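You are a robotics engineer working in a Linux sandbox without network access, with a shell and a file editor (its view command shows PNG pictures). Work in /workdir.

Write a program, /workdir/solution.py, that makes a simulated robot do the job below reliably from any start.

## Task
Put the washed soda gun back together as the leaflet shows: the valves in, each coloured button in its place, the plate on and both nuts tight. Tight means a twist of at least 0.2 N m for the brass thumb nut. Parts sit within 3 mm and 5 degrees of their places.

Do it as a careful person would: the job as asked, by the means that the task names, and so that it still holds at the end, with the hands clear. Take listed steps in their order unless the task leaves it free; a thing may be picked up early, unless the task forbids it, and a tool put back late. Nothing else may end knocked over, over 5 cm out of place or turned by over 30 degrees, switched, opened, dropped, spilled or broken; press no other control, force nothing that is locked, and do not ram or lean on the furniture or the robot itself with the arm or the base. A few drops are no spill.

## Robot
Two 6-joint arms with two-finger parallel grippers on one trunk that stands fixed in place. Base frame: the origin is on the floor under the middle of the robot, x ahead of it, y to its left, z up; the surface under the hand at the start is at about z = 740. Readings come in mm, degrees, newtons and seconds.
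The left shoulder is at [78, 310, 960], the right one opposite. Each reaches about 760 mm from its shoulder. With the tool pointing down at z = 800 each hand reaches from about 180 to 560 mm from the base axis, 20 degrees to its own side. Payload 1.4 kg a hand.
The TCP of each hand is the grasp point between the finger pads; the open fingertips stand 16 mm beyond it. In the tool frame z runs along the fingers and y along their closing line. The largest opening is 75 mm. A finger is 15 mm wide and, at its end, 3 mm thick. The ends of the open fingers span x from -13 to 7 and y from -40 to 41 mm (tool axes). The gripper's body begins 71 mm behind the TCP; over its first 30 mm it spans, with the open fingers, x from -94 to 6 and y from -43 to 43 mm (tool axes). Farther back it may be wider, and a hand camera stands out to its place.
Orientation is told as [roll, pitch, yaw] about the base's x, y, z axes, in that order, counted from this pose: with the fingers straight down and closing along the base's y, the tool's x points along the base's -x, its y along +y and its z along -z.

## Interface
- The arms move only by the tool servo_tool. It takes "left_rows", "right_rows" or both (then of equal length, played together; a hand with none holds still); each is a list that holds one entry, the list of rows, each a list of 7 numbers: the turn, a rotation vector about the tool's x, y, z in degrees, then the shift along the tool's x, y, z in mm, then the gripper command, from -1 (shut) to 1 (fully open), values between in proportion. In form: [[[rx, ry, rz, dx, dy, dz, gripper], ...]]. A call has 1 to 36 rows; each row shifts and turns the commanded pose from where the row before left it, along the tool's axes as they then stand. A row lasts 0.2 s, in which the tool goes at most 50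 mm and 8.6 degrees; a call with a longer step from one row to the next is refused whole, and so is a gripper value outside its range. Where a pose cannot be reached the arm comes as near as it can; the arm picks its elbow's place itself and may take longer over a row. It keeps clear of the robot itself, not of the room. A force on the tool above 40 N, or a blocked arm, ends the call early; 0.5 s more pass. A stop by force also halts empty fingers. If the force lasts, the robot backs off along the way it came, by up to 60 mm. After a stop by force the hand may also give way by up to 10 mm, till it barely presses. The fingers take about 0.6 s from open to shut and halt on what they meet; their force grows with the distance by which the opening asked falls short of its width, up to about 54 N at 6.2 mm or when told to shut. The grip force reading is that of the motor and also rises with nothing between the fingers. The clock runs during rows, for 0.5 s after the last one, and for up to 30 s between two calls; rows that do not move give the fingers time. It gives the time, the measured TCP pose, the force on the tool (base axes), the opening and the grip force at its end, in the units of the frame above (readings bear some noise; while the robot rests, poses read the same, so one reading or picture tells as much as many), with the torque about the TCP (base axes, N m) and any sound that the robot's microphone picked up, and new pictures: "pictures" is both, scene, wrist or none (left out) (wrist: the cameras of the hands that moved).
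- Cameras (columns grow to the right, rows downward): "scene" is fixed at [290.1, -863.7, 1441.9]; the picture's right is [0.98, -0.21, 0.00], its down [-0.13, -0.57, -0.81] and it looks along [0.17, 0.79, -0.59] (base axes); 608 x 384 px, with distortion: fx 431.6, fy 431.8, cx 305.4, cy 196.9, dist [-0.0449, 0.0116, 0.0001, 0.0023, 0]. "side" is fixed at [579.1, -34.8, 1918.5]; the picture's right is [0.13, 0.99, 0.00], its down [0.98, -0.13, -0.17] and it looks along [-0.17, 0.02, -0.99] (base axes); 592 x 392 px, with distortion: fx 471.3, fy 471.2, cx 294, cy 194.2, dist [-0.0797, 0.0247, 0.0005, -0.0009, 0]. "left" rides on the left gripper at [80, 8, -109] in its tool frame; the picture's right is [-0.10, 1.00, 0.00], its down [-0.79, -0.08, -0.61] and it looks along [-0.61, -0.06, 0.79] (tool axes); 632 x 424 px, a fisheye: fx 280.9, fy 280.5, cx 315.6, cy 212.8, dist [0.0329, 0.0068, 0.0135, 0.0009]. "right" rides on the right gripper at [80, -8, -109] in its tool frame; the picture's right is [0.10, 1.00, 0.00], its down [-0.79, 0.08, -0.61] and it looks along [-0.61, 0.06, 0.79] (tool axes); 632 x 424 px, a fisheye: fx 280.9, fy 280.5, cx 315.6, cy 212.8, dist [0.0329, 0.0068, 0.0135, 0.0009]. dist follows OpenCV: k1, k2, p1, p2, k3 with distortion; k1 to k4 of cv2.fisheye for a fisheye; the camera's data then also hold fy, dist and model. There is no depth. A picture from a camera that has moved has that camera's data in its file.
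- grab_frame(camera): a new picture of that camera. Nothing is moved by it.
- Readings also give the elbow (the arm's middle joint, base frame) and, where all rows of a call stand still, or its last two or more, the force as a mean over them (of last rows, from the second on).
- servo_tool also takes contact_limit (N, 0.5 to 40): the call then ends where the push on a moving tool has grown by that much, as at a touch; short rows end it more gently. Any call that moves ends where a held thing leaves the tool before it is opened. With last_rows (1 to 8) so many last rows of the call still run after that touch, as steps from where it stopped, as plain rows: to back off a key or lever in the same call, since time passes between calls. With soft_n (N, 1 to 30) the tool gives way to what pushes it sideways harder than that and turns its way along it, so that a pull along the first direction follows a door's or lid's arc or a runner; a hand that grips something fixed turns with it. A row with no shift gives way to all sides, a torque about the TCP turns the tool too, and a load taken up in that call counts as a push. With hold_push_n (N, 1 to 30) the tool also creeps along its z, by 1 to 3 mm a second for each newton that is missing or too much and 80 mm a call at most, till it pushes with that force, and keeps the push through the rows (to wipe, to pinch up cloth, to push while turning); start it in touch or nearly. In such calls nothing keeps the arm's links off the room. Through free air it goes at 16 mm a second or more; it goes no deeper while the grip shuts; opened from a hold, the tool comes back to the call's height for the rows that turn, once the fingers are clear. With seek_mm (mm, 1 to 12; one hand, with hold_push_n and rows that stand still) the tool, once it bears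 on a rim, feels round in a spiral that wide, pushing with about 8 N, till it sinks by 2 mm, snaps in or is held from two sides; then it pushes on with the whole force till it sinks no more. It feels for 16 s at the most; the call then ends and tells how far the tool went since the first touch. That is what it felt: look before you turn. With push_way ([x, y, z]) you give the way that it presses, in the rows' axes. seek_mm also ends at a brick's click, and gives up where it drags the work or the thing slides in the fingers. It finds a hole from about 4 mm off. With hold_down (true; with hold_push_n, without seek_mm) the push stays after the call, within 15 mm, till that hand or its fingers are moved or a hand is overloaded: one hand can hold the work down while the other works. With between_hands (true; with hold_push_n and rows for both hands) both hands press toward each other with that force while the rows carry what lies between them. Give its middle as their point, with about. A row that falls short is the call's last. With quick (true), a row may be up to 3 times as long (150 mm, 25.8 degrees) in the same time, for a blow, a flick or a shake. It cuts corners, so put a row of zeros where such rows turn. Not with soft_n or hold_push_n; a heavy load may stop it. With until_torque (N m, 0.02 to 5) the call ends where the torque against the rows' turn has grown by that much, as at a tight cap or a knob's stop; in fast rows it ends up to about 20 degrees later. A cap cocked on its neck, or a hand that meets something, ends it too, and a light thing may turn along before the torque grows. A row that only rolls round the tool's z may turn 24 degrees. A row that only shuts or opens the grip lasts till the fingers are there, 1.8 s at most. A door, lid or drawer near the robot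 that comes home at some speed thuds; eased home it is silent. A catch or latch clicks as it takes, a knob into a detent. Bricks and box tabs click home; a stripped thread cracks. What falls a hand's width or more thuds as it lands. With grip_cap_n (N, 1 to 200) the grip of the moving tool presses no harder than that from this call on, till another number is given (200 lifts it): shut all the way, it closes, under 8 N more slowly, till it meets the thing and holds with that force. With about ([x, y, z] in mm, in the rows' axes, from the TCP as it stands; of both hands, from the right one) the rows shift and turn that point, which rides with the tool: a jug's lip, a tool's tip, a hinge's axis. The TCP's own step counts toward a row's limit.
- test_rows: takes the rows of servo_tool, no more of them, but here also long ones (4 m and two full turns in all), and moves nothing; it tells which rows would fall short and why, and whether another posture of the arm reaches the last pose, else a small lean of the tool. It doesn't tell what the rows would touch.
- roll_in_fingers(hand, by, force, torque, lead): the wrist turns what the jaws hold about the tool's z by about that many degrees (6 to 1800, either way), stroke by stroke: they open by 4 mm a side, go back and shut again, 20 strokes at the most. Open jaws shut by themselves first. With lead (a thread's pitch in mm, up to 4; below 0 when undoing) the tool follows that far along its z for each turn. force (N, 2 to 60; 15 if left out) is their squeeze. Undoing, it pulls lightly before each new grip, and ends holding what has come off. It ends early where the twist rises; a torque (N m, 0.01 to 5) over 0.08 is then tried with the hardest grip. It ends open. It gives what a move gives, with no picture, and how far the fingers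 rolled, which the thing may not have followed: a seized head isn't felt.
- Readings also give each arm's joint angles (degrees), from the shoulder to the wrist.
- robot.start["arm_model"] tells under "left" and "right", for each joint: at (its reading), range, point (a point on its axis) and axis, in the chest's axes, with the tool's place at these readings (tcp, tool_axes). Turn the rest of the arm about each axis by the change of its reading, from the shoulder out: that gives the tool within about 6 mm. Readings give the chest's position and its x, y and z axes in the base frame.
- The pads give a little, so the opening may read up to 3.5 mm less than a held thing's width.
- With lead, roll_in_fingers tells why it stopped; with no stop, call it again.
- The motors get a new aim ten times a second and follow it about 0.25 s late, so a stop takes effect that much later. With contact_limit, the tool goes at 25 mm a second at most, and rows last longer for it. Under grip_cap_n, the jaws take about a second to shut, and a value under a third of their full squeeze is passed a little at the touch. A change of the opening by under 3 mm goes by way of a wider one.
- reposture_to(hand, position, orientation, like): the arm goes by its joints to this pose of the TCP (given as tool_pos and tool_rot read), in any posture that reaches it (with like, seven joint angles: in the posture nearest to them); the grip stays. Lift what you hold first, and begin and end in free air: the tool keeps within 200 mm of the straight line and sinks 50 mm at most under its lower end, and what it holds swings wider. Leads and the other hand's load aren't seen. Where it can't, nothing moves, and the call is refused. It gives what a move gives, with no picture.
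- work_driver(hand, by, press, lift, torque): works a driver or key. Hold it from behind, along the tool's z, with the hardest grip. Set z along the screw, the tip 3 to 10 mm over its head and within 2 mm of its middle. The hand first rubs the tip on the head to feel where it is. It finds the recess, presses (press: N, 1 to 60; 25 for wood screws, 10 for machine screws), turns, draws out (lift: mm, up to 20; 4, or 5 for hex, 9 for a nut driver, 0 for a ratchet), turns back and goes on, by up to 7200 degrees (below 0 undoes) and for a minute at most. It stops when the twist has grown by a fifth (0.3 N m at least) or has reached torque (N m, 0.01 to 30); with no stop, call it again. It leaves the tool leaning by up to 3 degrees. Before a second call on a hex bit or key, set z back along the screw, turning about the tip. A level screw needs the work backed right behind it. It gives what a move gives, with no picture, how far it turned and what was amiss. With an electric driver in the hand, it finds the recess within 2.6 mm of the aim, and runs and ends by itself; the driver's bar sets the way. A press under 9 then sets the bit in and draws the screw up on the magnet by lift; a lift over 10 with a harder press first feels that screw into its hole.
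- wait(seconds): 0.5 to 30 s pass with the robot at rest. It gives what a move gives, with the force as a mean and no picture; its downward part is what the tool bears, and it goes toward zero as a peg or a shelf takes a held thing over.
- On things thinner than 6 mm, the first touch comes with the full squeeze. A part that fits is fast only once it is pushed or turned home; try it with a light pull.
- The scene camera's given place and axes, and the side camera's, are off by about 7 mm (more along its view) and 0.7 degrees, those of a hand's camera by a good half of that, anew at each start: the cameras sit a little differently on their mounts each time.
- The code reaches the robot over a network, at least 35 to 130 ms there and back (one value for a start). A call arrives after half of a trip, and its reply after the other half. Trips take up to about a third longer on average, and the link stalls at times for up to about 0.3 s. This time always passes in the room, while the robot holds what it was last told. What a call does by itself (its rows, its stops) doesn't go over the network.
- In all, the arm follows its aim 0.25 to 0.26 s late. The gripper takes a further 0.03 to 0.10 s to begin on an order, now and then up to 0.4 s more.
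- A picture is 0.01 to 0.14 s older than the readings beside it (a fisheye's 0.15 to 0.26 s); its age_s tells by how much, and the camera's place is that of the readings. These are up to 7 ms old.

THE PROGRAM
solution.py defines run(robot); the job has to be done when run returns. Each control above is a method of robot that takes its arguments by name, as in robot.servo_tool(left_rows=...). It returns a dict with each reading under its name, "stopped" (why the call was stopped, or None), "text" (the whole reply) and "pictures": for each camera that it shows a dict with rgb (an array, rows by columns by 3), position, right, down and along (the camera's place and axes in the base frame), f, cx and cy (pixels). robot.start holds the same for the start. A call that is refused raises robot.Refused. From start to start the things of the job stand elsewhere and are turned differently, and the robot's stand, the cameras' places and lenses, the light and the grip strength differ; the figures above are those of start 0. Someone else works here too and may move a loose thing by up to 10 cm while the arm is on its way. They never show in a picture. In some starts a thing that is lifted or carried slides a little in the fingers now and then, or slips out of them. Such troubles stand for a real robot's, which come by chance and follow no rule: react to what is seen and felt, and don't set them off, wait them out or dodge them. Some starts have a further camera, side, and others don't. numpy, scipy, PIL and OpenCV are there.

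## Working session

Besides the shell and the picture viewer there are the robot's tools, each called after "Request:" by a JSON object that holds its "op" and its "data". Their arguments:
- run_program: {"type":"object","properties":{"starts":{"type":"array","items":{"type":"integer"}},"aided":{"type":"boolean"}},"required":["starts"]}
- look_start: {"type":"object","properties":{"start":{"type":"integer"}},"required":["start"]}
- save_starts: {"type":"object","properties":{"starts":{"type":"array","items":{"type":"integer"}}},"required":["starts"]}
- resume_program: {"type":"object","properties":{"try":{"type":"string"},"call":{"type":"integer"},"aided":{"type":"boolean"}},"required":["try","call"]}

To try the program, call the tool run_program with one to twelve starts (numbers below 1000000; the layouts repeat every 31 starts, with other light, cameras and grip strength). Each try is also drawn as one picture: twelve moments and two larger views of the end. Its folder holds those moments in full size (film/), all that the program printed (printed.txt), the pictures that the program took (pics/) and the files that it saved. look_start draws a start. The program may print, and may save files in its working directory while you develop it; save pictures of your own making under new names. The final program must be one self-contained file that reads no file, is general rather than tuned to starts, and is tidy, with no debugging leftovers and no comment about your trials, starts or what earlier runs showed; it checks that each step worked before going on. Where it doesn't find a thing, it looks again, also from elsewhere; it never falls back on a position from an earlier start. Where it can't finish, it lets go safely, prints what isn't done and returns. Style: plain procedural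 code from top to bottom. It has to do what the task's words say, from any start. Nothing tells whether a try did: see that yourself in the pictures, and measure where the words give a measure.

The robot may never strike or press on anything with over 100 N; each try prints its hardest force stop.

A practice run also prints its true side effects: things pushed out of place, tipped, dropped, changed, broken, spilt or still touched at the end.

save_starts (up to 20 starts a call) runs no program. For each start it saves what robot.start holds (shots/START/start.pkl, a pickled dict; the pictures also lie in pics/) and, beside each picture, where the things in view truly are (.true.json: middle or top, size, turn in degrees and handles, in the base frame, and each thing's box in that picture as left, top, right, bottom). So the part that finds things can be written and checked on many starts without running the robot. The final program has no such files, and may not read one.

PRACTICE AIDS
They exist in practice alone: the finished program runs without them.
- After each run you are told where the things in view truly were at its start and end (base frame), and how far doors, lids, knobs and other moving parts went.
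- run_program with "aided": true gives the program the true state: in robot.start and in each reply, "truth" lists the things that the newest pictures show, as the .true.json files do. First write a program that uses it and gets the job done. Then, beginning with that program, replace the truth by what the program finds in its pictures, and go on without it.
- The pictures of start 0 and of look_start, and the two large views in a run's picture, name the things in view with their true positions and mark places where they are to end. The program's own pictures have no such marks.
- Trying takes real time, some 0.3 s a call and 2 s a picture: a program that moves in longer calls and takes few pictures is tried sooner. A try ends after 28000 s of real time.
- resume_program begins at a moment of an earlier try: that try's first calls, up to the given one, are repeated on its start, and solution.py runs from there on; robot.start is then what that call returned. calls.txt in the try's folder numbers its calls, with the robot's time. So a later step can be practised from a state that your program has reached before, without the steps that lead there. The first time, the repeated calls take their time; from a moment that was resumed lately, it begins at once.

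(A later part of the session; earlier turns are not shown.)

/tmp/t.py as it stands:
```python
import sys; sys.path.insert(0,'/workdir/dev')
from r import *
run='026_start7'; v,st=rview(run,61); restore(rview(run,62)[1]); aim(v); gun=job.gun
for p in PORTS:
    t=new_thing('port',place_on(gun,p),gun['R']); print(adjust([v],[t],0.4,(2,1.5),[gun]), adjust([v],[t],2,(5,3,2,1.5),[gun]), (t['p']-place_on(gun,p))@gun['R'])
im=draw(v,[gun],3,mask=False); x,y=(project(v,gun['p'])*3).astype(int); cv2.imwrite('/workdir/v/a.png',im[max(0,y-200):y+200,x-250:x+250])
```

```bash
cd /workdir; cat src/d_motion.py; cat dev/hook.py
```

```text
# ---------------------------------------------------------------- moving the arms

# Friction holds each joint this far behind its command; a small swing to one side first makes that repeatable.
PLAY = np.array([0.2, 0.6, 0.45, 0.35, 0.25, 0.3])
UNSTICK = np.array([0.9, -2.5, -1.2, 1.2, 1.5, 1.5])
PARKED = {'left': np.array([20.0, 5, 90, 82, 0, 0]), 'right': np.array([-25.0, 5, 90, 82, 0, 0])}
ROBOT = new_thing('robot', 900 * Z, np.eye(3))
RISE = 30.0
# An arm that is held much farther than this from its command counts as blocked.
STRETCH = 74.0


def hand_balls(hand, width):
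    """The hand as balls in its tool frame: middle, radius and the margin that each should keep."""
    heights = np.array([16.5, 11, 5, -2, -10, -20, -32, -46, -60])
    back, inner, outer = [np.interp(heights, FINGER[:, 0], FINGER[:, k]) for k in (1, 2, 3)]
    balls = [(x, side * (width / 2 + y), z, 0, 1.5 + 0.3 * (16.5 - z))
             for z, far, *ys in zip(heights, back, inner, outer) for side in (1, -1)
             for x in np.linspace(far, FINGER_FRONT, 3) for y in (ys if z > 0 else ys[1:])]
    balls += [(x, y, -86, 15, 22) for x in (-79, -43, -7) for y in (-32, 0, 32)]
    balls += [(-44, 0, z, 36, 22) for z in (-125, -166, -240)]
    return np.array(balls + [(40, 0, -112, 16, 22), (86, 8 if hand == 'left' else -8, -117, 24, 22)])


def obstacles(without=()):
    things = [ROBOT, job.wall, job.board, job.leaflet, job.gun, *job.gun['riders'], *job.loose]
    return [thing for thing in things if not any(thing is one for one in without)]


def crowding(balls, p, R, things, floor=TABLE):
    """How hemmed in the hand is at these poses: 0 in the open, 1 where it touches."""
    points = p[:, None] + balls[:, :3] @ R.swapaxes(1, 2)
    gaps = points[..., 2] - floor
    for thing in things:
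        near = length(points - thing['p']) < RADIUS[thing['kind']] + balls[:, 3:].sum(1)
        wary = 4 * any(thing is part for part in job.loose)
        gaps[near] = np.minimum(gaps[near], distance_to(thing, points[near]) - wary)
    return np.maximum(1 - (gaps - balls[:, 3]) / balls[:, 4], 0).max(1)


def joints_of(hand):
    joints = read_joints(job.reply, hand)
    return joints + joint_errors(hand, joints)


def commanded(hand):
    return job.command[hand] + joint_errors(hand, job.command[hand])


def joints_for(hand, p, R, force=None, at=(0, 0, 0)):
    """Joint angles for a pose; with a force, those at which the soft joints exert it there at a point of the tool."""
    joints = joints_at(hand, p, R)[0]
    if force is None:
        return joints
    nearby, axes = tool_pose(hand, joints + 0.1 * np.eye(6))
    levers = (nearby + axes @ at - p - R @ at) / np.radians(0.1) / 1000
    strain = levers @ force / STIFFNESS
    return joints + strain * min(1, STRETCH / (length(strain @ (nearby - p)) / 0.1 + 1))


def rows_through(hand, corners):
    """Rows that take the arm through these joint angles, rounded as the robot takes them, and where they end."""
    steps, rows = [], []
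    for a, b in zip(corners, corners[1:]):
        p, R = arm_pose(np.linspace(a, b, 11))
        pace = max(length(np.diff(p, axis=0)).max() / 40, length(turn_of(R[:-1].swapaxes(1, 2) @ R[1:])).max() / 8)
        steps += list(np.linspace(a, b, int(10 * pace) + 2)[1:])
    at, axes = arm_pose(corners[0])
    for p, R in zip(*arm_pose(np.array(steps))):
        spin, shift = turn_of(axes.T @ R).round(2), ((p - at) @ axes).round(1)
        at, axes = at + axes @ shift, axes @ turn(spin)
        rows.append([*spin.tolist(), *shift.tolist(), job.width[hand] / 37.5 - 1])
    return rows, arm_joints(at, axes)[0]


def take_command(hand):
    """Rows count from the commanded pose, which is known only once it has been given outright."""
    job.command[hand], job.lag[hand] = read_joints(job.reply, hand), np.zeros(3)
    position, orientation, like = (list(job.reply[hand + key]) for key in ('_tool_pos', '_tool_rot', '_joint angles'))
    try:
        job.reply = job.robot.reposture_to(hand=hand, position=position, orientation=orientation, like=like)
    except job.robot.Refused as refusal:
        print('the %s arm keeps its last command: %s' % (hand, refusal))
    said(hand, job.command[hand], 0, 'take command')  #DEV


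def follow(hand, path, width=None, picture=False):
    """Takes the arm through these joint angles; returns a view from where it ends if asked to."""
    job.hand, job.width[hand] = hand, job.width[hand] if width is None else float(np.clip(width, 0, 75))
    path = np.vstack([*path] + [path[-1]] * picture)
    rows, end = rows_through(hand, np.vstack([job.command[hand], path - joint_errors(hand, path - joint_errors(hand, path))]))
    for first in range(0, len(rows), 36):
        pictures = 'wrist' if picture and first + 36 >= len(rows) else 'none'
        try:
            job.reply = job.robot.servo_tool(**{hand + '_rows': [rows[first:first + 36]]}, pictures=pictures)
            stopped = job.reply['stopped'] or next((key for key in job.reply if 'out of reach' in key), None)
        except job.robot.Refused as refusal:
            stopped = str(refusal)
        said(hand, path[-1], len(rows), stopped)  #DEV
        if stopped:
            take_command(hand)
            raise Trouble(stopped)
    job.command[hand] = end
    return new_view(hand, job.reply) if picture else None


def pose_of(hand):
    return dict(zip('pR', tool_pose(hand, joints_of(hand))))


def set_opening(hand, width):
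    follow(hand, [commanded(hand)] * 2, width)


def route(hand, goal):
    """The way to these joint angles that keeps best clear of everything, the load included."""
    balls = hand_balls(hand, job.width[hand])
    if job.held:
        ends = SOLIDS[job.held['kind']][:, 4].max() * np.array([-X, 0 * X, X])
        balls = np.vstack([balls, np.c_[place_on(job.grip, ends), [[30 if job.held is job.plate else 15, 0]] * 3]])
    balls[:, 4] = 35
    things, start, best = obstacles(), commanded(hand), (np.inf, None)
    higher = [[end - [0, rise, 0, 0, 0, 0] for rise in (0, 8, 18)] + [np.r_[end[0], PARKED[hand][1:4], end[4:]]]
              for end in (start, goal)]

    def cost(a, b):
        steps = np.linspace(a, b, int(np.abs(b - a)[:3].max() / 1.5 + np.abs(b - a)[3:].max() / 6) + 2)
        p, R = tool_pose(hand, steps)
        return (0.02 + crowding(balls, p, R, things, BOARD + 25) ** 4)[1:].sum()

    for first in higher[0]:
        for second in higher[1]:
            total = cost(start, first) + cost(second, goal)
            total += cost(first, second) if total < best[0] else 0
            best = (total, [first, second, goal]) if total < best[0] else best
    return best[1]


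def park(hand):
    if np.abs(commanded(hand) - PARKED[hand]).max() > 8:
        follow(hand, route(hand, PARKED[hand]))


def travel(hand, p, R, width=None):
    """Brings the hand to a pose in free air, with the other one out of its way; returns the view from there."""
    park(HANDS[1 - HANDS.index(hand)])
    return follow(hand, route(hand, joints_for(hand, p, R)), width, picture=True)


def line(hand, a, b, R, step, force=None, at=(0, 0, 0)):
    return [joints_for(hand, p, R, force, at) for p in np.linspace(a, b, int(length(b - a) / step) + 2)[1:]]


def descent(hand, p, R, rise=RISE):
    """A way down to a pose on which each joint ends by moving the same way every time, and so lags alike."""
    p = p + job.lag[hand]
    path = np.array([joints_for(hand, p + rise * Z, R)] + line(hand, p + rise * Z, p, R, 7.6))
    path[:, 1] -= np.linspace(1, 0, len(path)) * max(0, path[0, 1] - path[-1, 1] + 2.5)
    return list(np.vstack([path[0], [path[0] + UNSTICK] * 2, path[0], path]) - np.sign(UNSTICK) * PLAY)


def learn_lag(hand, miss):
    job.lag[hand] = np.clip(job.lag[hand] + 0.35 * np.clip(miss, -4, 4), -6, 6)


def lower(hand, p, R, leeway=1.5, rise=RISE):
    """Comes down to a pose in free air, anew till the arm is within the leeway of its height."""
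    for _ in range(4):
        follow(hand, descent(hand, p, R, rise))
        miss = p - pose_of(hand)['p']
        trace('lower miss', miss, 'had', job.lag[hand])  #DEV
        learn_lag(hand, miss)
        if abs(miss[2]) < leeway and length(miss[:2]) < leeway + 1:
            break


def look(hand):
    """Eases the joints, so that none is about to slip, and takes a picture."""
    return follow(hand, [joints_of(hand)], picture=True)


def lift(hand, height, picture=True):
    """Goes straight up, or by the shoulder alone where the arm cannot; returns the view from there."""
    path = [joints_of(hand)]
    p, R = tool_pose(hand, path[0])
    for rise in np.linspace(0, height, int(height / 8) + 2)[1:]:
        joints, room = joints_at(hand, p + rise * Z, R)
        path.append(joints if room > 6 else path[-1] - [0, 1.2, 0, 0, 0, 0])
    return follow(hand, [joints + 1.5 * PLAY * np.clip(path[-1] - path[0], -1, 1) for joints in path[1:]], picture=picture)


def look_at(point, distance, earlier=()):
    """Takes a picture of a point from about this far, and from another side than the earlier ones."""
    best = np.inf, None
    heading, lean, up, far = combinations(np.arange(-120, 121, 20), (-15, 5, 25, 45), (0, 18), distance * np.array([1, 1.25, 1.6]))
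    R = attitude(heading, lean)
    sight = rotated(R, about(Y, up - 18) @ Z)
    eyes = point - far[:, None] * sight
    cost = 2 * far / distance + ((angle_between(sight, -Z) - 38) / 30) ** 2 + up / 90
    cost += 9 * np.any([hidden_by(thing, eyes, point + offset) for thing in (job.gun, job.leaflet)
                        for offset in (-6 * Z, 12 * X, -12 * X, 12 * Y, -12 * Y)], axis=0)
    for view in earlier:
        cost += 1.5 * np.exp(-(angle_between(sight, point - view['eye']) / 25) ** 2)
    for hand in HANDS:
        p = eyes - R @ job.mount[hand]['p']
        joints, room = joints_at(hand, p, R)
        total = np.where(room > 8, cost + np.abs(joints - commanded(hand)).max(1) / 150, np.inf)
        balls = hand_balls(hand, 8)
        balls[:, 4] = 30
        total[room > 8] += 30 * crowding(balls, p[room > 8], R[room > 8], obstacles(), BOARD + 15) ** 2
        best = (total.min(), (hand, p[total.argmin()], R[total.argmin()])) if total.min() < best[0] else best
    return travel(*best[1], 8) if best[0] < 22 else None


# ---- development hooks
import pickle as _pickle, builtins as _b, time as _time, os as _os, sys as _sys
np.set_printoptions(precision=2, suppress=True, linewidth=200)
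cv2.setNumThreads(1)
_n = [0]
def trace(*a):
    with open('log.txt', 'a') as f:
        _b.print('%.0f/%.0f' % (getattr(job, 'reply', {}).get('clock', 0), _time.process_time()), *[round(float(x), 2) if isinstance(x, (float, np.floating)) else x for x in a], file=f)
def print(*a):
    _b.print(*a); trace('PRINT', *a)
_calls = [0]
def said(hand, goal, rows, stopped):
    r = job.reply; _calls[0] += 1
    p = tool_pose(hand, joints_of(hand))[0]
    trace('  .', _calls[0], hand[0], rows, p.round(1), 'off', (p - tool_pose(hand, goal)[0]).round(1), 'F', r[hand + '_contact_force'], 'Mz', r[hand + '_moment'][2], 'w', r[hand + '_width'], stopped or '',
          *[(k, r[k]) for k in r if not k.startswith(('left_', 'right_', 'chest', 'stopped', 'text', 'clock', 'truth', 'pictures')) and 'joints allow' not in k])
_new_view = new_view
def _bare(t): return t and {k: ([_bare(r) for r in v] if k == 'riders' else v) for k, v in t.items() if k != 'views'}
def new_view(hand, reply):
    v = _new_view(hand, reply); _n[0] += 1; v['n'] = _n[0]; v['truth'] = reply.get('truth')
    _os.makedirs('views', exist_ok=True)
    state = {k: getattr(job, k, None) for k in ('errors', 'mount', 'board', 'plate', 'gun', 'leaflet', 'wall', 'drags', 'loose', 'held', 'grip', 'lag', 'command', 'width')}
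    state['call'] = _calls[0]
    _pickle.dump((dict(v, rgb=cv2.imencode('.png', v['rgb'], [cv2.IMWRITE_PNG_COMPRESSION, 1])[1]), state), open('views/%03d.pkl' % _n[0], 'wb'))
    trace('  view', _n[0])
    return v
def true_near(view, kind, p):
    T = [t for t in view.get('truth') or [] if {'gun': 'body', 'button': 'gun button'}.get(kind, kind) in t['name']]
    if not T: return None
    t = min(T, key=lambda t: length(np.array(t['centre']) - p))
    return t['name'][:6], t['centre'], 'tilt', t.get('tilt'), 'yaw', t.get('yaw')
```

```bash
cd /workdir; grep -n "drag\|gun cost\|PRINT" runs/031_start1/log.txt | cut -c1-200; echo; grep -n "PRINT" runs/031_start18/log.txt | cut -c1-120; T=$(grep -m1 PRINT runs/031_start18/log.txt | cut -d/ -f1); W=230 ./lg 031_start18 $((T-25)) $((T+2)) XXX
```

```text
133:88/39 gun cost 63.83 barred 2 options 183
134:88/39 drag 3.5 0 [-150.    0.    0.] to [430.35 -15.33 838.  ] 58.71 blockers 2
210:196/44 dragged [-150.46    5.23    0.  ] of [-150.    0.    0.]
226:217/48 gun cost 0.09 barred 0 options 0
959:700/78 PRINT plate: a plate is out of reach
976:730/84 gun cost 0.07 barred 0 options 0
978:730/84 PRINT plate: a plate is out of reach
995:760/89 gun cost 0.05 barred 0 options 0
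997:760/89 PRINT plate: a plate is out of reach
1000:768/89 PRINT not done: plate, nut 1, tightening nut 1, nut 2, tightening nut 2

848:600/95 PRINT red button: stopped in row 16 (right hand): the arm was blocked (arm near the robot's body); the comman
899:661/109 PRINT red button: stopped in row 20 (right hand): the arm was blocked (arm near the robot's body); the comma
948:720/122 PRINT red button: stopped in row 20 (right hand): the arm was blocked (arm near the robot's body); the comma
951:727/122 PRINT not done: red button, orange button, plate, nut 1, tightening nut 1, nut 2, tightening nut 2
v 575/94 . 247 r 9 [360.5 -89.4 774.7] off [1. 4. 4.5] F [0.2, 0.0, 1.6] Mz 0.05 w 29.4 
v 575/94 lower miss [0.73 -0.9 -0.74] had [-0.1 0.84 1.3]
v 576/94 . 248 r 2 [360.4 -89.2 775.] off [-0.1 0.2 0.3] F [0.6, -0.4, 0.5] Mz 0.01 w 29.4 
v124 576/94 sight button [363.06 -86.79 758.33] moved [1.31 2.24 -0.02] tilt 0.01 0.64 reverse 0.31 ('green ', [353.0, -86.0, 758.0], 'tilt', 0, 'yaw', 1.0)
v124 576/94 take miss [2.14 1.14 -1.05]
v124 577/94 . 249 r 1 [361.4 -89. 775.1] off [-0.8 1.1 0.4] F [-0.3, -0.1, -0.3] Mz 0.03 w 29.4 
v124 578/94 . 250 r 2 [362.1 -89. 775.] off [-0.1 1.1 0.3] F [0.5, -0.2, 0.8] Mz 0.0 w 15.6 
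v124 580/94 . 251 r 6 [364.1 -89.4 812.] off [-1.7 -3.1 -6.] F [0.3, 0.6, -1.4] Mz -0.01 w 15.6 
v125 580/94 held scores 0.44 0.46 0.6 10.0
v125 580/94 held [1.34 0.09 16.36] axis [-0.25 -0. -0.97] moved [-0.64 0.09 -0.39] 0 at [365.31 -86.67 795.9] ('green ', [355.0, -85.0, 796.0], 'tilt', 0, 'yaw', 1.0)
v125 583/94 . 252 r 10 [469.9 -27. 904.1] off [-1.4 1.3 1.7] F [-2.2, -1.5, -0.7] Mz 0.05 w 15.6 
v126 583/94 held scores 0.28 0.31 0.3 10.0
v126 583/94 held [1.57 -0.06 16.43] axis [-0.24 -0. -0.97] moved [0.23 -0.15 0.07] 0 at [471.8 -25.18 887.78] ('green ', [461.0, -23.0, 888.0], 'tilt', 0, 'yaw', -23.0)
v126 583/95 gun [475.24 -58.57 838.57] moved [1.25 -1.06 -1.07] tilt 0.55 0.61
v126 585/95 . 253 r 9 [473.3 -30.1 881.1] off [-0.2 1.5 5.3] F [-5.5, -3.8, -1.5] Mz 0.0 w 15.6 
v126 585/95 lower miss [-0.44 0.95 0.52] had [0.15 0.53 1.04]
v126 586/95 . 254 r 2 [473.6 -29.5 882.3] off [0.3 0.6 1.2] F [-5.4, -3.7, -1.3] Mz 0.01 w 15.6 
v127 586/95 held [1.51 -0.03 16.27] axis [-0.24 -0. -0.97] moved [-0.06 0.03 -0.16] 0 at [475.4 -27.76 866.12] ('green ', [465.0, -27.0, 866.0], 'tilt', 1, 'yaw', -23.0)
v127 586/95 gun [475.24 -56.53 839.63] moved [-0. 2.04 1.06] tilt 0.94 0.57
v127 586/95 off seat [-2.71 -2.26] over entry 7.57 tilt 0.54 yaw 160.61
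v127 589/95 . 255 r 10 [472.9 -27.9 868.7] off [-0.1 1.6 7.7] F [-1.2, -0.9, 0.4] Mz 0.01 w 15.6 
v127 589/95 put 0 arm miss [0.29 0.62 -2.]
v127 590/95 . 256 r 2 [472.3 -27.7 867.8] off [-0.6 0.2 -0.9] F [0.9, 0.3, -0.2] Mz 0.01 w 15.6 
v128 590/95 held [1.17 -0.12 16.08] axis [-0.24 0. -0.97] moved [-0.34 -0.09 -0.19] 0 at [474.49 -25.76 851.91] ('green ', [463.0, -24.0, 851.0], 'tilt', 0, 'yaw', -24.0)
v128 590/95 gun [474.93 -57.96 838.92] moved [-0.31 -1.43 -0.72] tilt 0.91 0.59
v128 590/95 off seat [-1.4 0.68] over entry -5.85 tilt 0.15 yaw 160.62
v128 591/95 . 257 r 4 [471.6 -28.1 863.8] off [4.1 2.7 9.3] F [3.0, 1.7, 2.6] Mz -0.03 w 15.6 
v128 592/95 . 258 r 2 [471.6 -27.8 864.1] off [-0. 0.3 0.3] F [2.5, 1.3, 1.7] Mz -0.03 w 15.6 
v129 592/95 held [1.02 -0.12 16.04] axis [-0.23 0. -0.97] moved [-0.15 0. -0.04] 0 at [473.98 -25.75 848.32] ('green ', [463.0, -24.0, 847.0], 'tilt', 0, 'yaw', -24.0)
v129 592/95 gun [474.75 -57.69 838.94] moved [-0.19 0.27 0.02] tilt 0.75 0.57
v129 592/95 off seat [-0.17 0.7] over entry -9.37 tilt 0.7 yaw 160.67
v129 592/95 home 3 aside -0.66 high -0.35 along 0.92
v129 593/95 . 259 r 2 [470.7 -28. 862.4] off [-1. -0.2 -1.7] F [1.2, 0.6, -0.6] Mz -0.01 w 21.8 
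v129 595/95 . 260 r 6 [471.2 -28.6 896.5] off [-0.2 -1. -7.1] F [-1.2, -0.1, -0.9] Mz -0.03 w 21.8 
v130 595/95 gun [474.92 -57.92 838.97] moved [0.17 -0.23 0.03] tilt 1.04 0.59
v130 595/95 seated 0.69 ('green ', [463.0, -24.0, 847.0], 'tilt', 0, 'yaw', -24.0) ('soda g', [453.0, -80.0, 805.0], 'tilt', 0, 'yaw', -115.0)
v130 595/95 STEP red button
v130 595/95 FIT red_button [266.68 -237.5 752.65] right 497.55 -5.0
v130 599/95 . 261 r 16 [273.9 -225.8 826.5] off [10.6 9.5 19.6] F [0.0, -0.3, -1.5] Mz -0.04 w 34.5 stopped in row 16 (right hand): the arm was blocked (arm near the robot's body); the commanded pose is now the measured one ('righ
v130 600/95 . 262 r 0 [273.9 -225.9 826.4] off [-0.2 2.5 -2.1] F [-0.7, 0.5, 0.1] Mz -0.01 w 34.5 take command ('stops so far', 1)
v130 600/95 PRINT red button: stopped in row 16 (right hand): the arm was blocked (arm near the robot's body); the commanded pose is now the measured one
v130 602/95 . 263 r 5 [274.1 -225.7 864.1] off [-2.7 -1.9 -3.1] F [0.5, 0.9, -1.9] Mz 0.0 w 34.5 ('stops so far', 1)
```

```bash
cd /workdir; cat src/a_geometry.py
```

```text
"""Puts the soda gun together: valves, coloured buttons, plate and two thumb nuts.

Lengths are in mm, angles in degrees, forces in N. A thing is a dict with its kind, its
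place p and its axes R in the base frame; the z axis of a small part runs from foot to top.
"""
from types import SimpleNamespace

import cv2
import numpy as np
from scipy.fft import fft2, ifft2
from scipy.ndimage import grey_dilation
from scipy.optimize import linear_sum_assignment
from scipy.spatial.transform import Rotation

X, Y, Z = np.eye(3)
TABLE, BOARD, GUN_TOP = 740.0, 750.0, 838.0

# The arms: first joint, link lengths, the TCP as seen from the wrist, stiffness in N m per degree.
SHOULDER = {'left': np.array([60.0, 300.0, 960.0]), 'right': np.array([60.0, -300.0, 960.0])}
HANDS = list(SHOULDER)
UPPER_ARM, FOREARM, WRIST, FOREARM_BEND = 264.0, 252.3, 73.9, 13.77
WRIST_TO_TCP = np.array([44.4, 0.0, 166.2])
FINGERS_DOWN = np.diag([-1.0, 1.0, -1.0])
STIFFNESS = np.array([1.4, 1.4, 1.4, 0.175, 0.175, 0.175])
# How far the gears of each joint give when upper arm, forearm and hand are level, and when the hand points sideways.
SAG = np.array([(0, 0.3, 0, 0, 0, 0), (0, 0.27, 0.06, 0, 0, 0), (0, 0.1, 0, 0.58, 0, 0), (0, 0, 0, 0, -0.85, 0)])
# How a shoulder usually stands off its place, as shift and turn, and how much that and the joints' offsets vary.
STANCE = np.array([0, 0, -0.5, 0, -0.95, 0])
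ARM_DOUBT = [[0.4, 0.15, 0.25, 2.2, 1.5, 2.2], [9, 2.5, 1.5, 0.1, 0.22, 0.01]]

# A finger, in slices along the tool's z: z, x of its back edge, y of its inner and outer side. Its front is flat.
FINGER_FRONT = 6.6
FINGER = np.array([(-71, -94, 4, 24), (-50, -72, 3, 24), (-32, -51.5, 2.2, 16.3), (-20, -38.4, 1.6, 11.25),
                   (-12, -31.8, 1.2, 7.9), (-7, -27.7, 0.95, 6.7), (5, -17.2, 0.4, 4.7), (16.5, -3.5, -0.2, 2.7)])

# The gun as the leaflet shows it, x toward the hose. Ports and colours are in the leaflet's order.
PORTS = np.array([(x, y, 0.0) for y in (14, -14) for x in (-28, 0, 28)])
COLOURS = ['blue', 'brown', 'yellow', 'green', 'red', 'orange']
STUDS = np.array([(-58.0, 0, 0), (58.0, 0, 0)])
GUN_SIDE = [(-98, 12), (-95, 17), (-71, 31), (72, 31), (101, 15.5), (127, 15)]
SEATS = ([dict(kind='valve', name='valve %d' % (k + 1), place=port) for k, port in enumerate(PORTS)]
         + [dict(kind='button', name=colour + ' button', place=port, colour=colour) for port, colour in zip(PORTS, COLOURS)]
         + [dict(kind='plate', name='plate', place=0 * X)]
         + [dict(kind='nut', name='nut %d' % (k + 1), place=stud) for k, stud in enumerate(STUDS)])
SEAT_ORDER = ['valve', 'button', 'plate', 'nut']
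RACK_HOLES = np.array([(x, y, 18.0) for y in (35, 85) for x in (-275, -230, -185)])

# Things as upright prisms with round corners: x, y, bottom, top, half length, half width, corner radius.
SOLIDS = {kind: np.array(rows, float) for kind, rows in {
    'valve': [(0, 0, -13.5, 3.5, 4, 4, 4), (0, 0, 3.5, 13.5, 6, 6, 6)],
    'button': [(0, 0, -8.5, -7, 10.5, 10.5, 10.5), (0, 0, -7, 8, 8.45, 8.45, 8.45)],
    'nut': [(0, 0, -11, -0.7, 6.1, 6.1, 6.1), (0, 0, -0.7, 11, 12.6, 12.6, 12.6)],
    'plate': [(0, 0, -2.5, 2.5, 69, 29, 9)],
    'board': [(0, 0, -10, 0, 330, 150, 14), (-230, 60, 0, 18, 62, 42, 6), (-150, -70, 0, 9, 36, 22, 8)],
    'gun': [(0, 0, -27, 0, 98, 31, 30), (110, 0, -27, 0, 46, 15, 4), (25, 0, -87, -82, 123, 45, 1),
            (-50, 0, -82, -12, 8, 37, 1), (110, 0, -82, -8, 8, 22, 1), (-80, 0, -65, -27, 14, 14, 14),
            (-58, 0, 0, 23, 3, 3, 3), (58, 0, 0, 23, 3, 3, 3), (-58, 0, 0, 4, 6, 6, 6), (58, 0, 0, 4, 6, 6, 6)],
    'leaflet': [(0, 0, -40, 0, 210, 149, 1)],
    'wall': [(0, 0, -100, 900, 200, 900, 1)],
    'robot': [(0, 0, -900, -25, 152, 440, 5), (60, 300, -100, 130, 85, 85, 85), (60, -300, -100, 130, 85, 85, 85)],
}.items()}
RADIUS = {'valve': 15, 'button': 14, 'nut': 17, 'plate': 75, 'board': 365, 'gun': 180, 'leaflet': 260, 'wall': 1300, 'robot': 520}

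# Rims that show on the small parts: radius, height, weight.
RIMS = {
    'valve': [(3.0, -13.3, .3), (4.25, -9.3, .8), (4.25, -8.1, .5), (4.25, -2.15, .8), (4.25, -1.15, .5),
              (5.9, 3.5, .7), (5.8, 13.3, 1)],
    'button': [(10.5, -8.4, 1), (10.5, -7, .7), (8.35, 7.8, 1), (6.7, -8.5, 1.3)],
    'nut': [(6.2, -11, 1), (12.5, -0.5, .8), (12.4, 10.9, 1), (3.1, 11, 2), (3.1, -11, 2)],
}

job = SimpleNamespace()


class Trouble(Exception):
    """A step did not go as it should."""


# ---------------------------------------------------------------- geometry

def length(v):
    return np.sqrt((np.asarray(v) ** 2).sum(-1))


def unit(v):
    return v / (length(v)[..., None] + 1e-12)


def turn(v):
    """Rotation matrices of rotation vectors."""
    v = np.array(v, float)
    return Rotation.from_rotvec(v.reshape(-1, 3), degrees=True).as_matrix().reshape(v.shape[:-1] + (3, 3))


def turn_of(R):
    return Rotation.from_matrix(R).as_rotvec(degrees=True)


def about(axis, angle):
    return turn(np.multiply.outer(angle, axis))


def swing(a, b):
    """The shortest rotation that takes direction a to direction b."""
    normal = np.cross(a, b)
    return about(unit(normal + 1e-9 * Y), np.degrees(np.arctan2(length(normal), (a * b).sum(-1))))


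def rotated(R, v):
    return (R @ np.asarray(v)[..., None])[..., 0]


def combinations(*ranges):
    return [values.ravel() for values in np.meshgrid(*ranges, indexing='ij')]


def bearing(v):
    return np.degrees(np.arctan2(v[..., 1], v[..., 0]))


def angle_between(a, b):
    return np.degrees(np.arccos(np.clip((unit(a) * unit(b)).sum(-1), -1, 1)))


def attitude(heading, lean, side=0.0):
    """Tool axes with the fingers leaning from straight down toward the heading."""
    return about(Z, heading) @ about(X, side) @ about(Y, -np.asarray(lean)) @ FINGERS_DOWN


def arm_pose(joints):
    """The tool's place and axes as seen from the shoulder."""
    base, shoulder, elbow, flex, side, roll = np.moveaxis(joints, -1, 0)
    R = about(Z, base) @ about(Y, shoulder + elbow + flex - 180) @ about(X, side) @ FINGERS_DOWN @ about(Z, roll)
    slopes = np.radians(np.stack([shoulder, shoulder + elbow - FOREARM_BEND, shoulder + elbow + flex], -1))
    out, up = 20 + np.sin(slopes) @ [UPPER_ARM, FOREARM, WRIST], np.cos(slopes) @ [UPPER_ARM, FOREARM, WRIST]
    wrist = np.stack([out * np.cos(np.radians(base)), out * np.sin(np.radians(base)), up], -1)
    return wrist + R @ WRIST_TO_TCP, R


def arm_joints(p, R):
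    """Joint angles for tool poses seen from the shoulder, and how far (mm or degrees) they are from the arm's limits."""
    wrist = p - R @ WRIST_TO_TCP
    base = bearing(wrist)
    local = about(Z, -base) @ R
    side = np.degrees(np.arcsin(np.clip(local[..., 1, 2], -1, 1)))
    pitch = np.arctan2(local[..., 0, 2], -local[..., 2, 2])
    roll = np.degrees(np.arctan2(local[..., 1, 0], local[..., 1, 1]))
    out = length(wrist[..., :2]) - 20 - WRIST * np.sin(pitch)
    up = wrist[..., 2] + WRIST * np.cos(pitch)
    span = np.hypot(out, up)
    bend = np.arccos(np.clip((span ** 2 - UPPER_ARM ** 2 - FOREARM ** 2) / (2 * UPPER_ARM * FOREARM), -1, 1))
    shoulder = np.degrees(np.arctan2(out, up) - np.arctan2(FOREARM * np.sin(bend), UPPER_ARM + FOREARM * np.cos(bend)))
    elbow = np.degrees(bend) + FOREARM_BEND
    flex = 180 - np.degrees(pitch) - shoulder - elbow
    room = np.min([UPPER_ARM + FOREARM - span, 118 - shoulder, shoulder + 88, 175 - elbow,
                   88 - abs(flex), 88 - abs(side), 118 - abs(roll)], axis=0)
    return np.stack([base, shoulder, elbow, flex, side, roll], -1), room


def shoulder_of(hand):
    stance = STANCE + job.errors[hand][1]
    return SHOULDER[hand] + stance[:3], turn(stance[3:])


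def tool_pose(hand, joints):
    (place, axes), (p, R) = shoulder_of(hand), arm_pose(joints)
    return place + p @ axes.T, axes @ R


def joints_at(hand, p, R):
    place, axes = shoulder_of(hand)
    return arm_joints((p - place) @ axes, axes.T @ R)


def read_joints(reply, hand):
    roll, pitch, yaw = reply[hand + '_tool_rot']
    R = about(Z, yaw) @ about(Y, pitch) @ about(X, roll) @ FINGERS_DOWN
    return arm_joints(reply[hand + '_tool_pos'] - SHOULDER[hand], R)[0]


def joint_errors(hand, joints):
    """By how much the joints truly stand beyond what the motors read."""
    slopes = np.concatenate([np.cumsum(joints[..., 1:4], -1) - [0, FOREARM_BEND, 0], joints[..., 4:5]], -1)
    return job.errors[hand][0] + np.sin(np.radians(slopes)) @ SAG


def new_thing(kind, p, R):
    return dict(kind=kind, p=np.array(p, float), R=R, riders=[])


def place_on(thing, local):
    return thing['p'] + np.asarray(local) @ thing['R'].T


def shift_thing(thing, shift, rotation):
    """Moves a thing, and all that is seated on it, and turns it about its own place."""
    centre = thing['p']
    for one in [thing] + thing['riders']:
        one['p'], one['R'] = centre + shift + rotation @ (one['p'] - centre), rotation @ one['R']


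def outside(solids, local):
    """Signed distances of points, given from the middle of each prism, to these prisms."""
    flat = np.abs(local[..., :2]) - solids[:, 4:6] + solids[:, 6:]
    across = length(np.maximum(flat, 0)) + np.minimum(flat.max(-1), 0) - solids[:, 6]
    along = np.abs(local[..., 2]) - (solids[:, 3] - solids[:, 2]) / 2
    return np.hypot(np.maximum(across, 0), np.maximum(along, 0)) + np.minimum(np.maximum(across, along), 0)


def from_solids(thing, points):
    solids = SOLIDS[thing['kind']]
    middles = np.c_[solids[:, :2], solids[:, 2:4].mean(1)]
    return solids, ((points - thing['p']) @ thing['R'])[..., None, :] - middles


def distance_to(thing, points):
    return outside(*from_solids(thing, points)).min(-1)


def hidden_by(thing, points, eye):
    """Tells for each point whether the thing stands between it and the eye."""
    solids, start = from_solids(thing, points)
    way = ((eye - points) @ thing['R'])[:, None] + 1e-9
    half = np.c_[solids[:, 4:6], (solids[:, 3] - solids[:, 2]) / 2] - 0.3
    middle, span = -start / way, half / np.abs(way)
    enter, leave = np.maximum((middle - span).max(-1), 0), np.minimum((middle + span).min(-1), 1)
    point, solid = crossed = np.nonzero(enter < leave)
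    within = enter[crossed] + (leave - enter)[crossed] * np.array([[0.1], [0.5], [0.9]])
    hidden = np.zeros(len(points), bool)
    hidden[point[outside(solids[solid], start[crossed] + within[..., None] * way[point, 0]).min(0) < -0.3]] = True
    if thing['kind'] == 'plate':
        faces = start + (middle[..., 2:] + np.multiply.outer([-1, 1], span[..., 2:])) * way
        hidden &= length((faces - PORTS)[..., :2]).max(0).min(1) > 8
    return hidden


def ground_at(points):
    """Height of the table, or of the highest known face, under these points."""
    ground = np.full(points.shape[:-1], TABLE)
    for thing in (job.board, job.plate, job.gun):
        solids, local = from_solids(thing, points)
        top = points[..., 2:] - local[..., 2] + (solids[:, 3] - solids[:, 2]) / 2
        under = (outside(solids, local * [1, 1, 0]) < 0) & (top < points[..., 2:])
        ground = np.maximum(ground, (top * under).max(-1))
    return ground


def resting_height(kind, axis):
    """How high the middle of a small part with this axis is over its lowest point."""
    solids = SOLIDS[kind]
    return (solids[:, 4:5] * length(axis[:2]) - solids[:, 2:4] * axis[2]).max()
```

```bash
cd /workdir/dev; cat r.py h.py ed.py p3.py; ls ../runs/031_start1/views | tail -3; grep -m1 "stopped in row 16" ../runs/031_start18/log.txt; grep -n "blocked" ../runs/031_start18/calls.txt | head
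```

```text
from h import *
def rview(run,n):
    v,st=pickle.load(open('/workdir/runs/%s/views/%03d.pkl'%(run,n),'rb')); v['rgb']=cv2.imdecode(v['rgb'],1); v.setdefault('area',open_area(v,7)); return v,st
def restore(st):
    for k,x in st.items(): setattr(job,k,x)
def rviews(run):
    N=len(glob.glob('/workdir/runs/%s/views/*'%run)); return [rview(run,n) for n in range(1,N+1)]
def truth_of(V):
    T={}
    for v in V:
        for t in v.get('truth') or []: T[(t['name'],tuple(t['centre']))]=t
    return [dict(t,kind=kind_of(t)) for t in T.values() if kind_of(t)]
def cropped(v,t,n=34,sc=3,both=True):
    u=project(v,t['p']); im=cv2.copyMakeBorder(v['rgb'][...,::-1],n,n,n,n,0); x,y=np.clip(np.rint(u).astype(int),0,[631,423])
    a=cv2.resize(im[y:y+2*n,x:x+2*n],None,fx=sc,fy=sc,interpolation=cv2.INTER_CUBIC); b=a.copy()
    rows=edges_of(t,v); rows=rows[in_sight(v,open_area(v,2),rows[:,:3],[t]+t['riders'])]
    for q in (project(v,rows[:,:3])-[x-n,y-n]+.5)*sc-.5:
        i,j=np.rint(q).astype(int)
        if 0<=i<len(a) and 0<=j<len(a): b[j,i]=(0,255,0) if t['kind']!='button' else (255,0,255)
    return np.hstack([a,b]) if both else b
_restore=restore
def restore(st):
    _restore(st)
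    if 'offsets' in st: job.errors={h:np.array([st['offsets'][h]+[0,.6,.2,0,0,0],-STANCE]) for h in HANDS}
import os, sys, glob, pickle, json, time; sys.path.insert(0,'/workdir/dev'); sys.path.insert(0,'/workdir')
for f in sorted(glob.glob('/workdir/src/[a-f]_*.py')): exec(compile(open(f).read(),f,'exec'))
from mont import mont
import t as tt
np.set_printoptions(precision=2,suppress=True,linewidth=170)
cv2.setNumThreads(1)
def reset(start):
    job.errors={h:np.zeros((2,6)) for h in HANDS}; job.mount={}
    for h in HANDS:
        pic=start['pictures'][h]; p,R=arm_pose(read_joints(start,h)); p=p+SHOULDER[h]
        job.mount[h]=dict(p=(pic['position']-p)@R,R=R.T@turn(turn_of(np.array([pic['right'],pic['down'],pic['along']]).T)))
def load(s):
    D=tt.data(s); reset(D[0][1]); V=[]
    for h,r,p in D:
        v=new_view(h,r); v['tag']=r.get('tag'); v['width']-=2*(v['width']<1); V.append(v)
    return V
def draw(v,things,scale=2,others=(),mask=True):
    im=cv2.resize(v['rgb'][...,::-1],None,fx=scale,fy=scale,interpolation=cv2.INTER_CUBIC)
    B=[o for t in [*things,*others] for o in [t]+t['riders'] if o['kind'] in SOLIDS]
    for t in things:
        rows=edges_of(t,v)
        if t['kind']!='fingers': rows=rows[in_sight(v,open_area(v,2),rows[:,:3],B)]
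        if not len(rows): continue
        for u in project(v,rows[:,:3]):
            x,y=np.rint((u+.5)*scale-.5).astype(int)
            if 0<=x<im.shape[1] and 0<=y<im.shape[0]: im[y:y+1+(scale<3),x:x+1+(scale<3)]=(0,255,0) if t['kind']!='button' else (255,0,255)
    if mask: cv2.drawContours(im,cv2.findContours(cv2.resize(open_area(v),None,fx=scale,fy=scale,interpolation=0),1,1)[0],-1,(0,0,255),1)
    return im
def fingers_in(v): return new_thing('fingers',v['eye'],v['R'])
def kind_of(t): return 'valve' if 'valve' in t['name'] else 'nut' if 'nut' in t['name'] else 'button' if 'gun button' in t['name'] else 'plate' if 'plate' in t['name'] else 'gun' if 'body' in t['name'] else None
def booted(s):
    D=tt.data(s); (board,plate,gun,shift),job.offsets,job.mount,V=pickle.load(open('/tmp/boot%d.pkl'%s,'rb'))
    for v,(h,r,p) in zip(V,D): v['rgb']=p['rgb']; v['level']=new_view(h,r)['level']
    T=tt.truth(s); tp=[t for t in T if 'plate' in t['name']][0]
    R=about(Z,(bearing(plate['R'][:,0])-tp['yaw']+90)%180-90)
    parts=[dict(t,kind=kind_of(t),p=(np.array(t['centre'])-np.r_[tp['centre'][:2],761.5])@R.T+plate['p']) for t in T if kind_of(t) in RIMS]
    return V,board,plate,gun,parts
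VERB='-v' in sys.argv
def trace(*a):
    if VERB: print('   ',*[round(float(x),2) if isinstance(x,(float,np.floating)) else x for x in a])
def true_near(*a): return None
def sub(f,a,b,n=1):
    f='/workdir/src/'+[x for x in __import__('os').listdir('/workdir/src') if x.startswith(f)][0]
    s=open(f).read(); assert s.count(a)>=1,(f,a); assert n==0 or s.count(a)==n,(f,a,s.count(a)); open(f,'w').write(s.replace(a,b))
def put(f,name,text):
    "replace the top-level function name by text"
    import re
    f='/workdir/src/'+[x for x in __import__('os').listdir('/workdir/src') if x.startswith(f)][0]
    s=open(f).read(); a=s.index('\ndef %s('%name)+1; m=re.search(r'\n\n\n(?=\S)',s[a:]); b=a+m.start() if m else len(s)-1
    open(f,'w').write(s[:a]+text.strip('\n')+s[b:] if text else s[:a]+s[b+3:])
from p2 import *
def w2(s):
    reset(pickle.load(open("/workdir/shots/0/start.pkl","rb"))); world(s); job.drags=0
    job.wall = new_thing('wall', place_on(job.board, -790 * X), job.board['R'])
def sim_relay(part,shunned=()):
    grip=plan_relay(part,shunned)
    if not grip: return None
    spots=free_spots(part,shunned)
    cost,R,place=min((way_to_set_down(grip,part,up,*spots) for up in (True,False)),key=lambda w:w[0])
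    ax=R@grip['axis']; up=angle_between(ax,Z)<25
    if part is job.plate: part.update(p=place,R=about(Z,bearing(R[:,0])))
    else: part.update(part_at(part['kind'],place,Z if up else about(Z,bearing(ax))@about(Y,LYING_TILT[part['kind']])@Z,ground_at(place)))
    return True
if __name__=='__main__':
  for s in [int(a) for a in sys.argv[1:] if a!='-v'] or range(31):
    w2(s); t0=time.time(); relays=0; drags=[]; fails=[]; leans=[]
    for k in range(5):
        d=plan_drag()
        if not d: break
        stud,shift,poses,blockers=d
        for part in blockers:
            relays+=1
            if not sim_relay(part,poses): fails.append(('blocker',part['kind'],part['p'].round()))
        job.gun=poses[0]; job.drags+=1; drags.append((stud,int(length(shift)),len(blockers)))
    for seat in SEATS:
            C=loose(seat['kind'])
            if not C: continue
            part=min(C,key=lambda p:from_shoulders(p['p']).min()+3*tilt_of(p))
            for i in range(5):
                cost,grip,R=plan_seating(part,seat)
                if grip: leans.append('%s%d'%(grip['hand'][0],grip['lean'])+('!%d'%cost if cost>6 else '')); break
                relays+=1
                if not sim_relay(part): break
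            if not grip: fails.append((seat['kind'],part['p'].round().tolist(),round(tilt_of(part)),round(bearing(part['R'][:,2]))))
            forget(part); part.update(seated(seat),seat=seat); job.gun['riders'].append(part)
    print(s,'%.0fs'%(time.time()-t0),'drags',drags,'gun',job.gun['p'][:2].round(),round(bearing(job.gun['R'][:,0])),'relays',relays,' '.join(leans),'FAIL' if fails else '',*fails,flush=True)
161.pkl
162.pkl
163.pkl
599/95   . 261 r 16 [ 273.9 -225.8  826.5] off [10.6  9.5 19.6] F [0.0, -0.3, -1.5] Mz -0.04 w 34.5 stopped in row 16 (right hand): the arm was blocked (arm near the robot's body); the commanded pose is now the measured one ('right hand out of reach, approached as far as the arm can', "row 15 (row 15: the arm would meet the robot's body; short by 13.0 mm and 3.0 degrees)") ('stops so far', 1)
```

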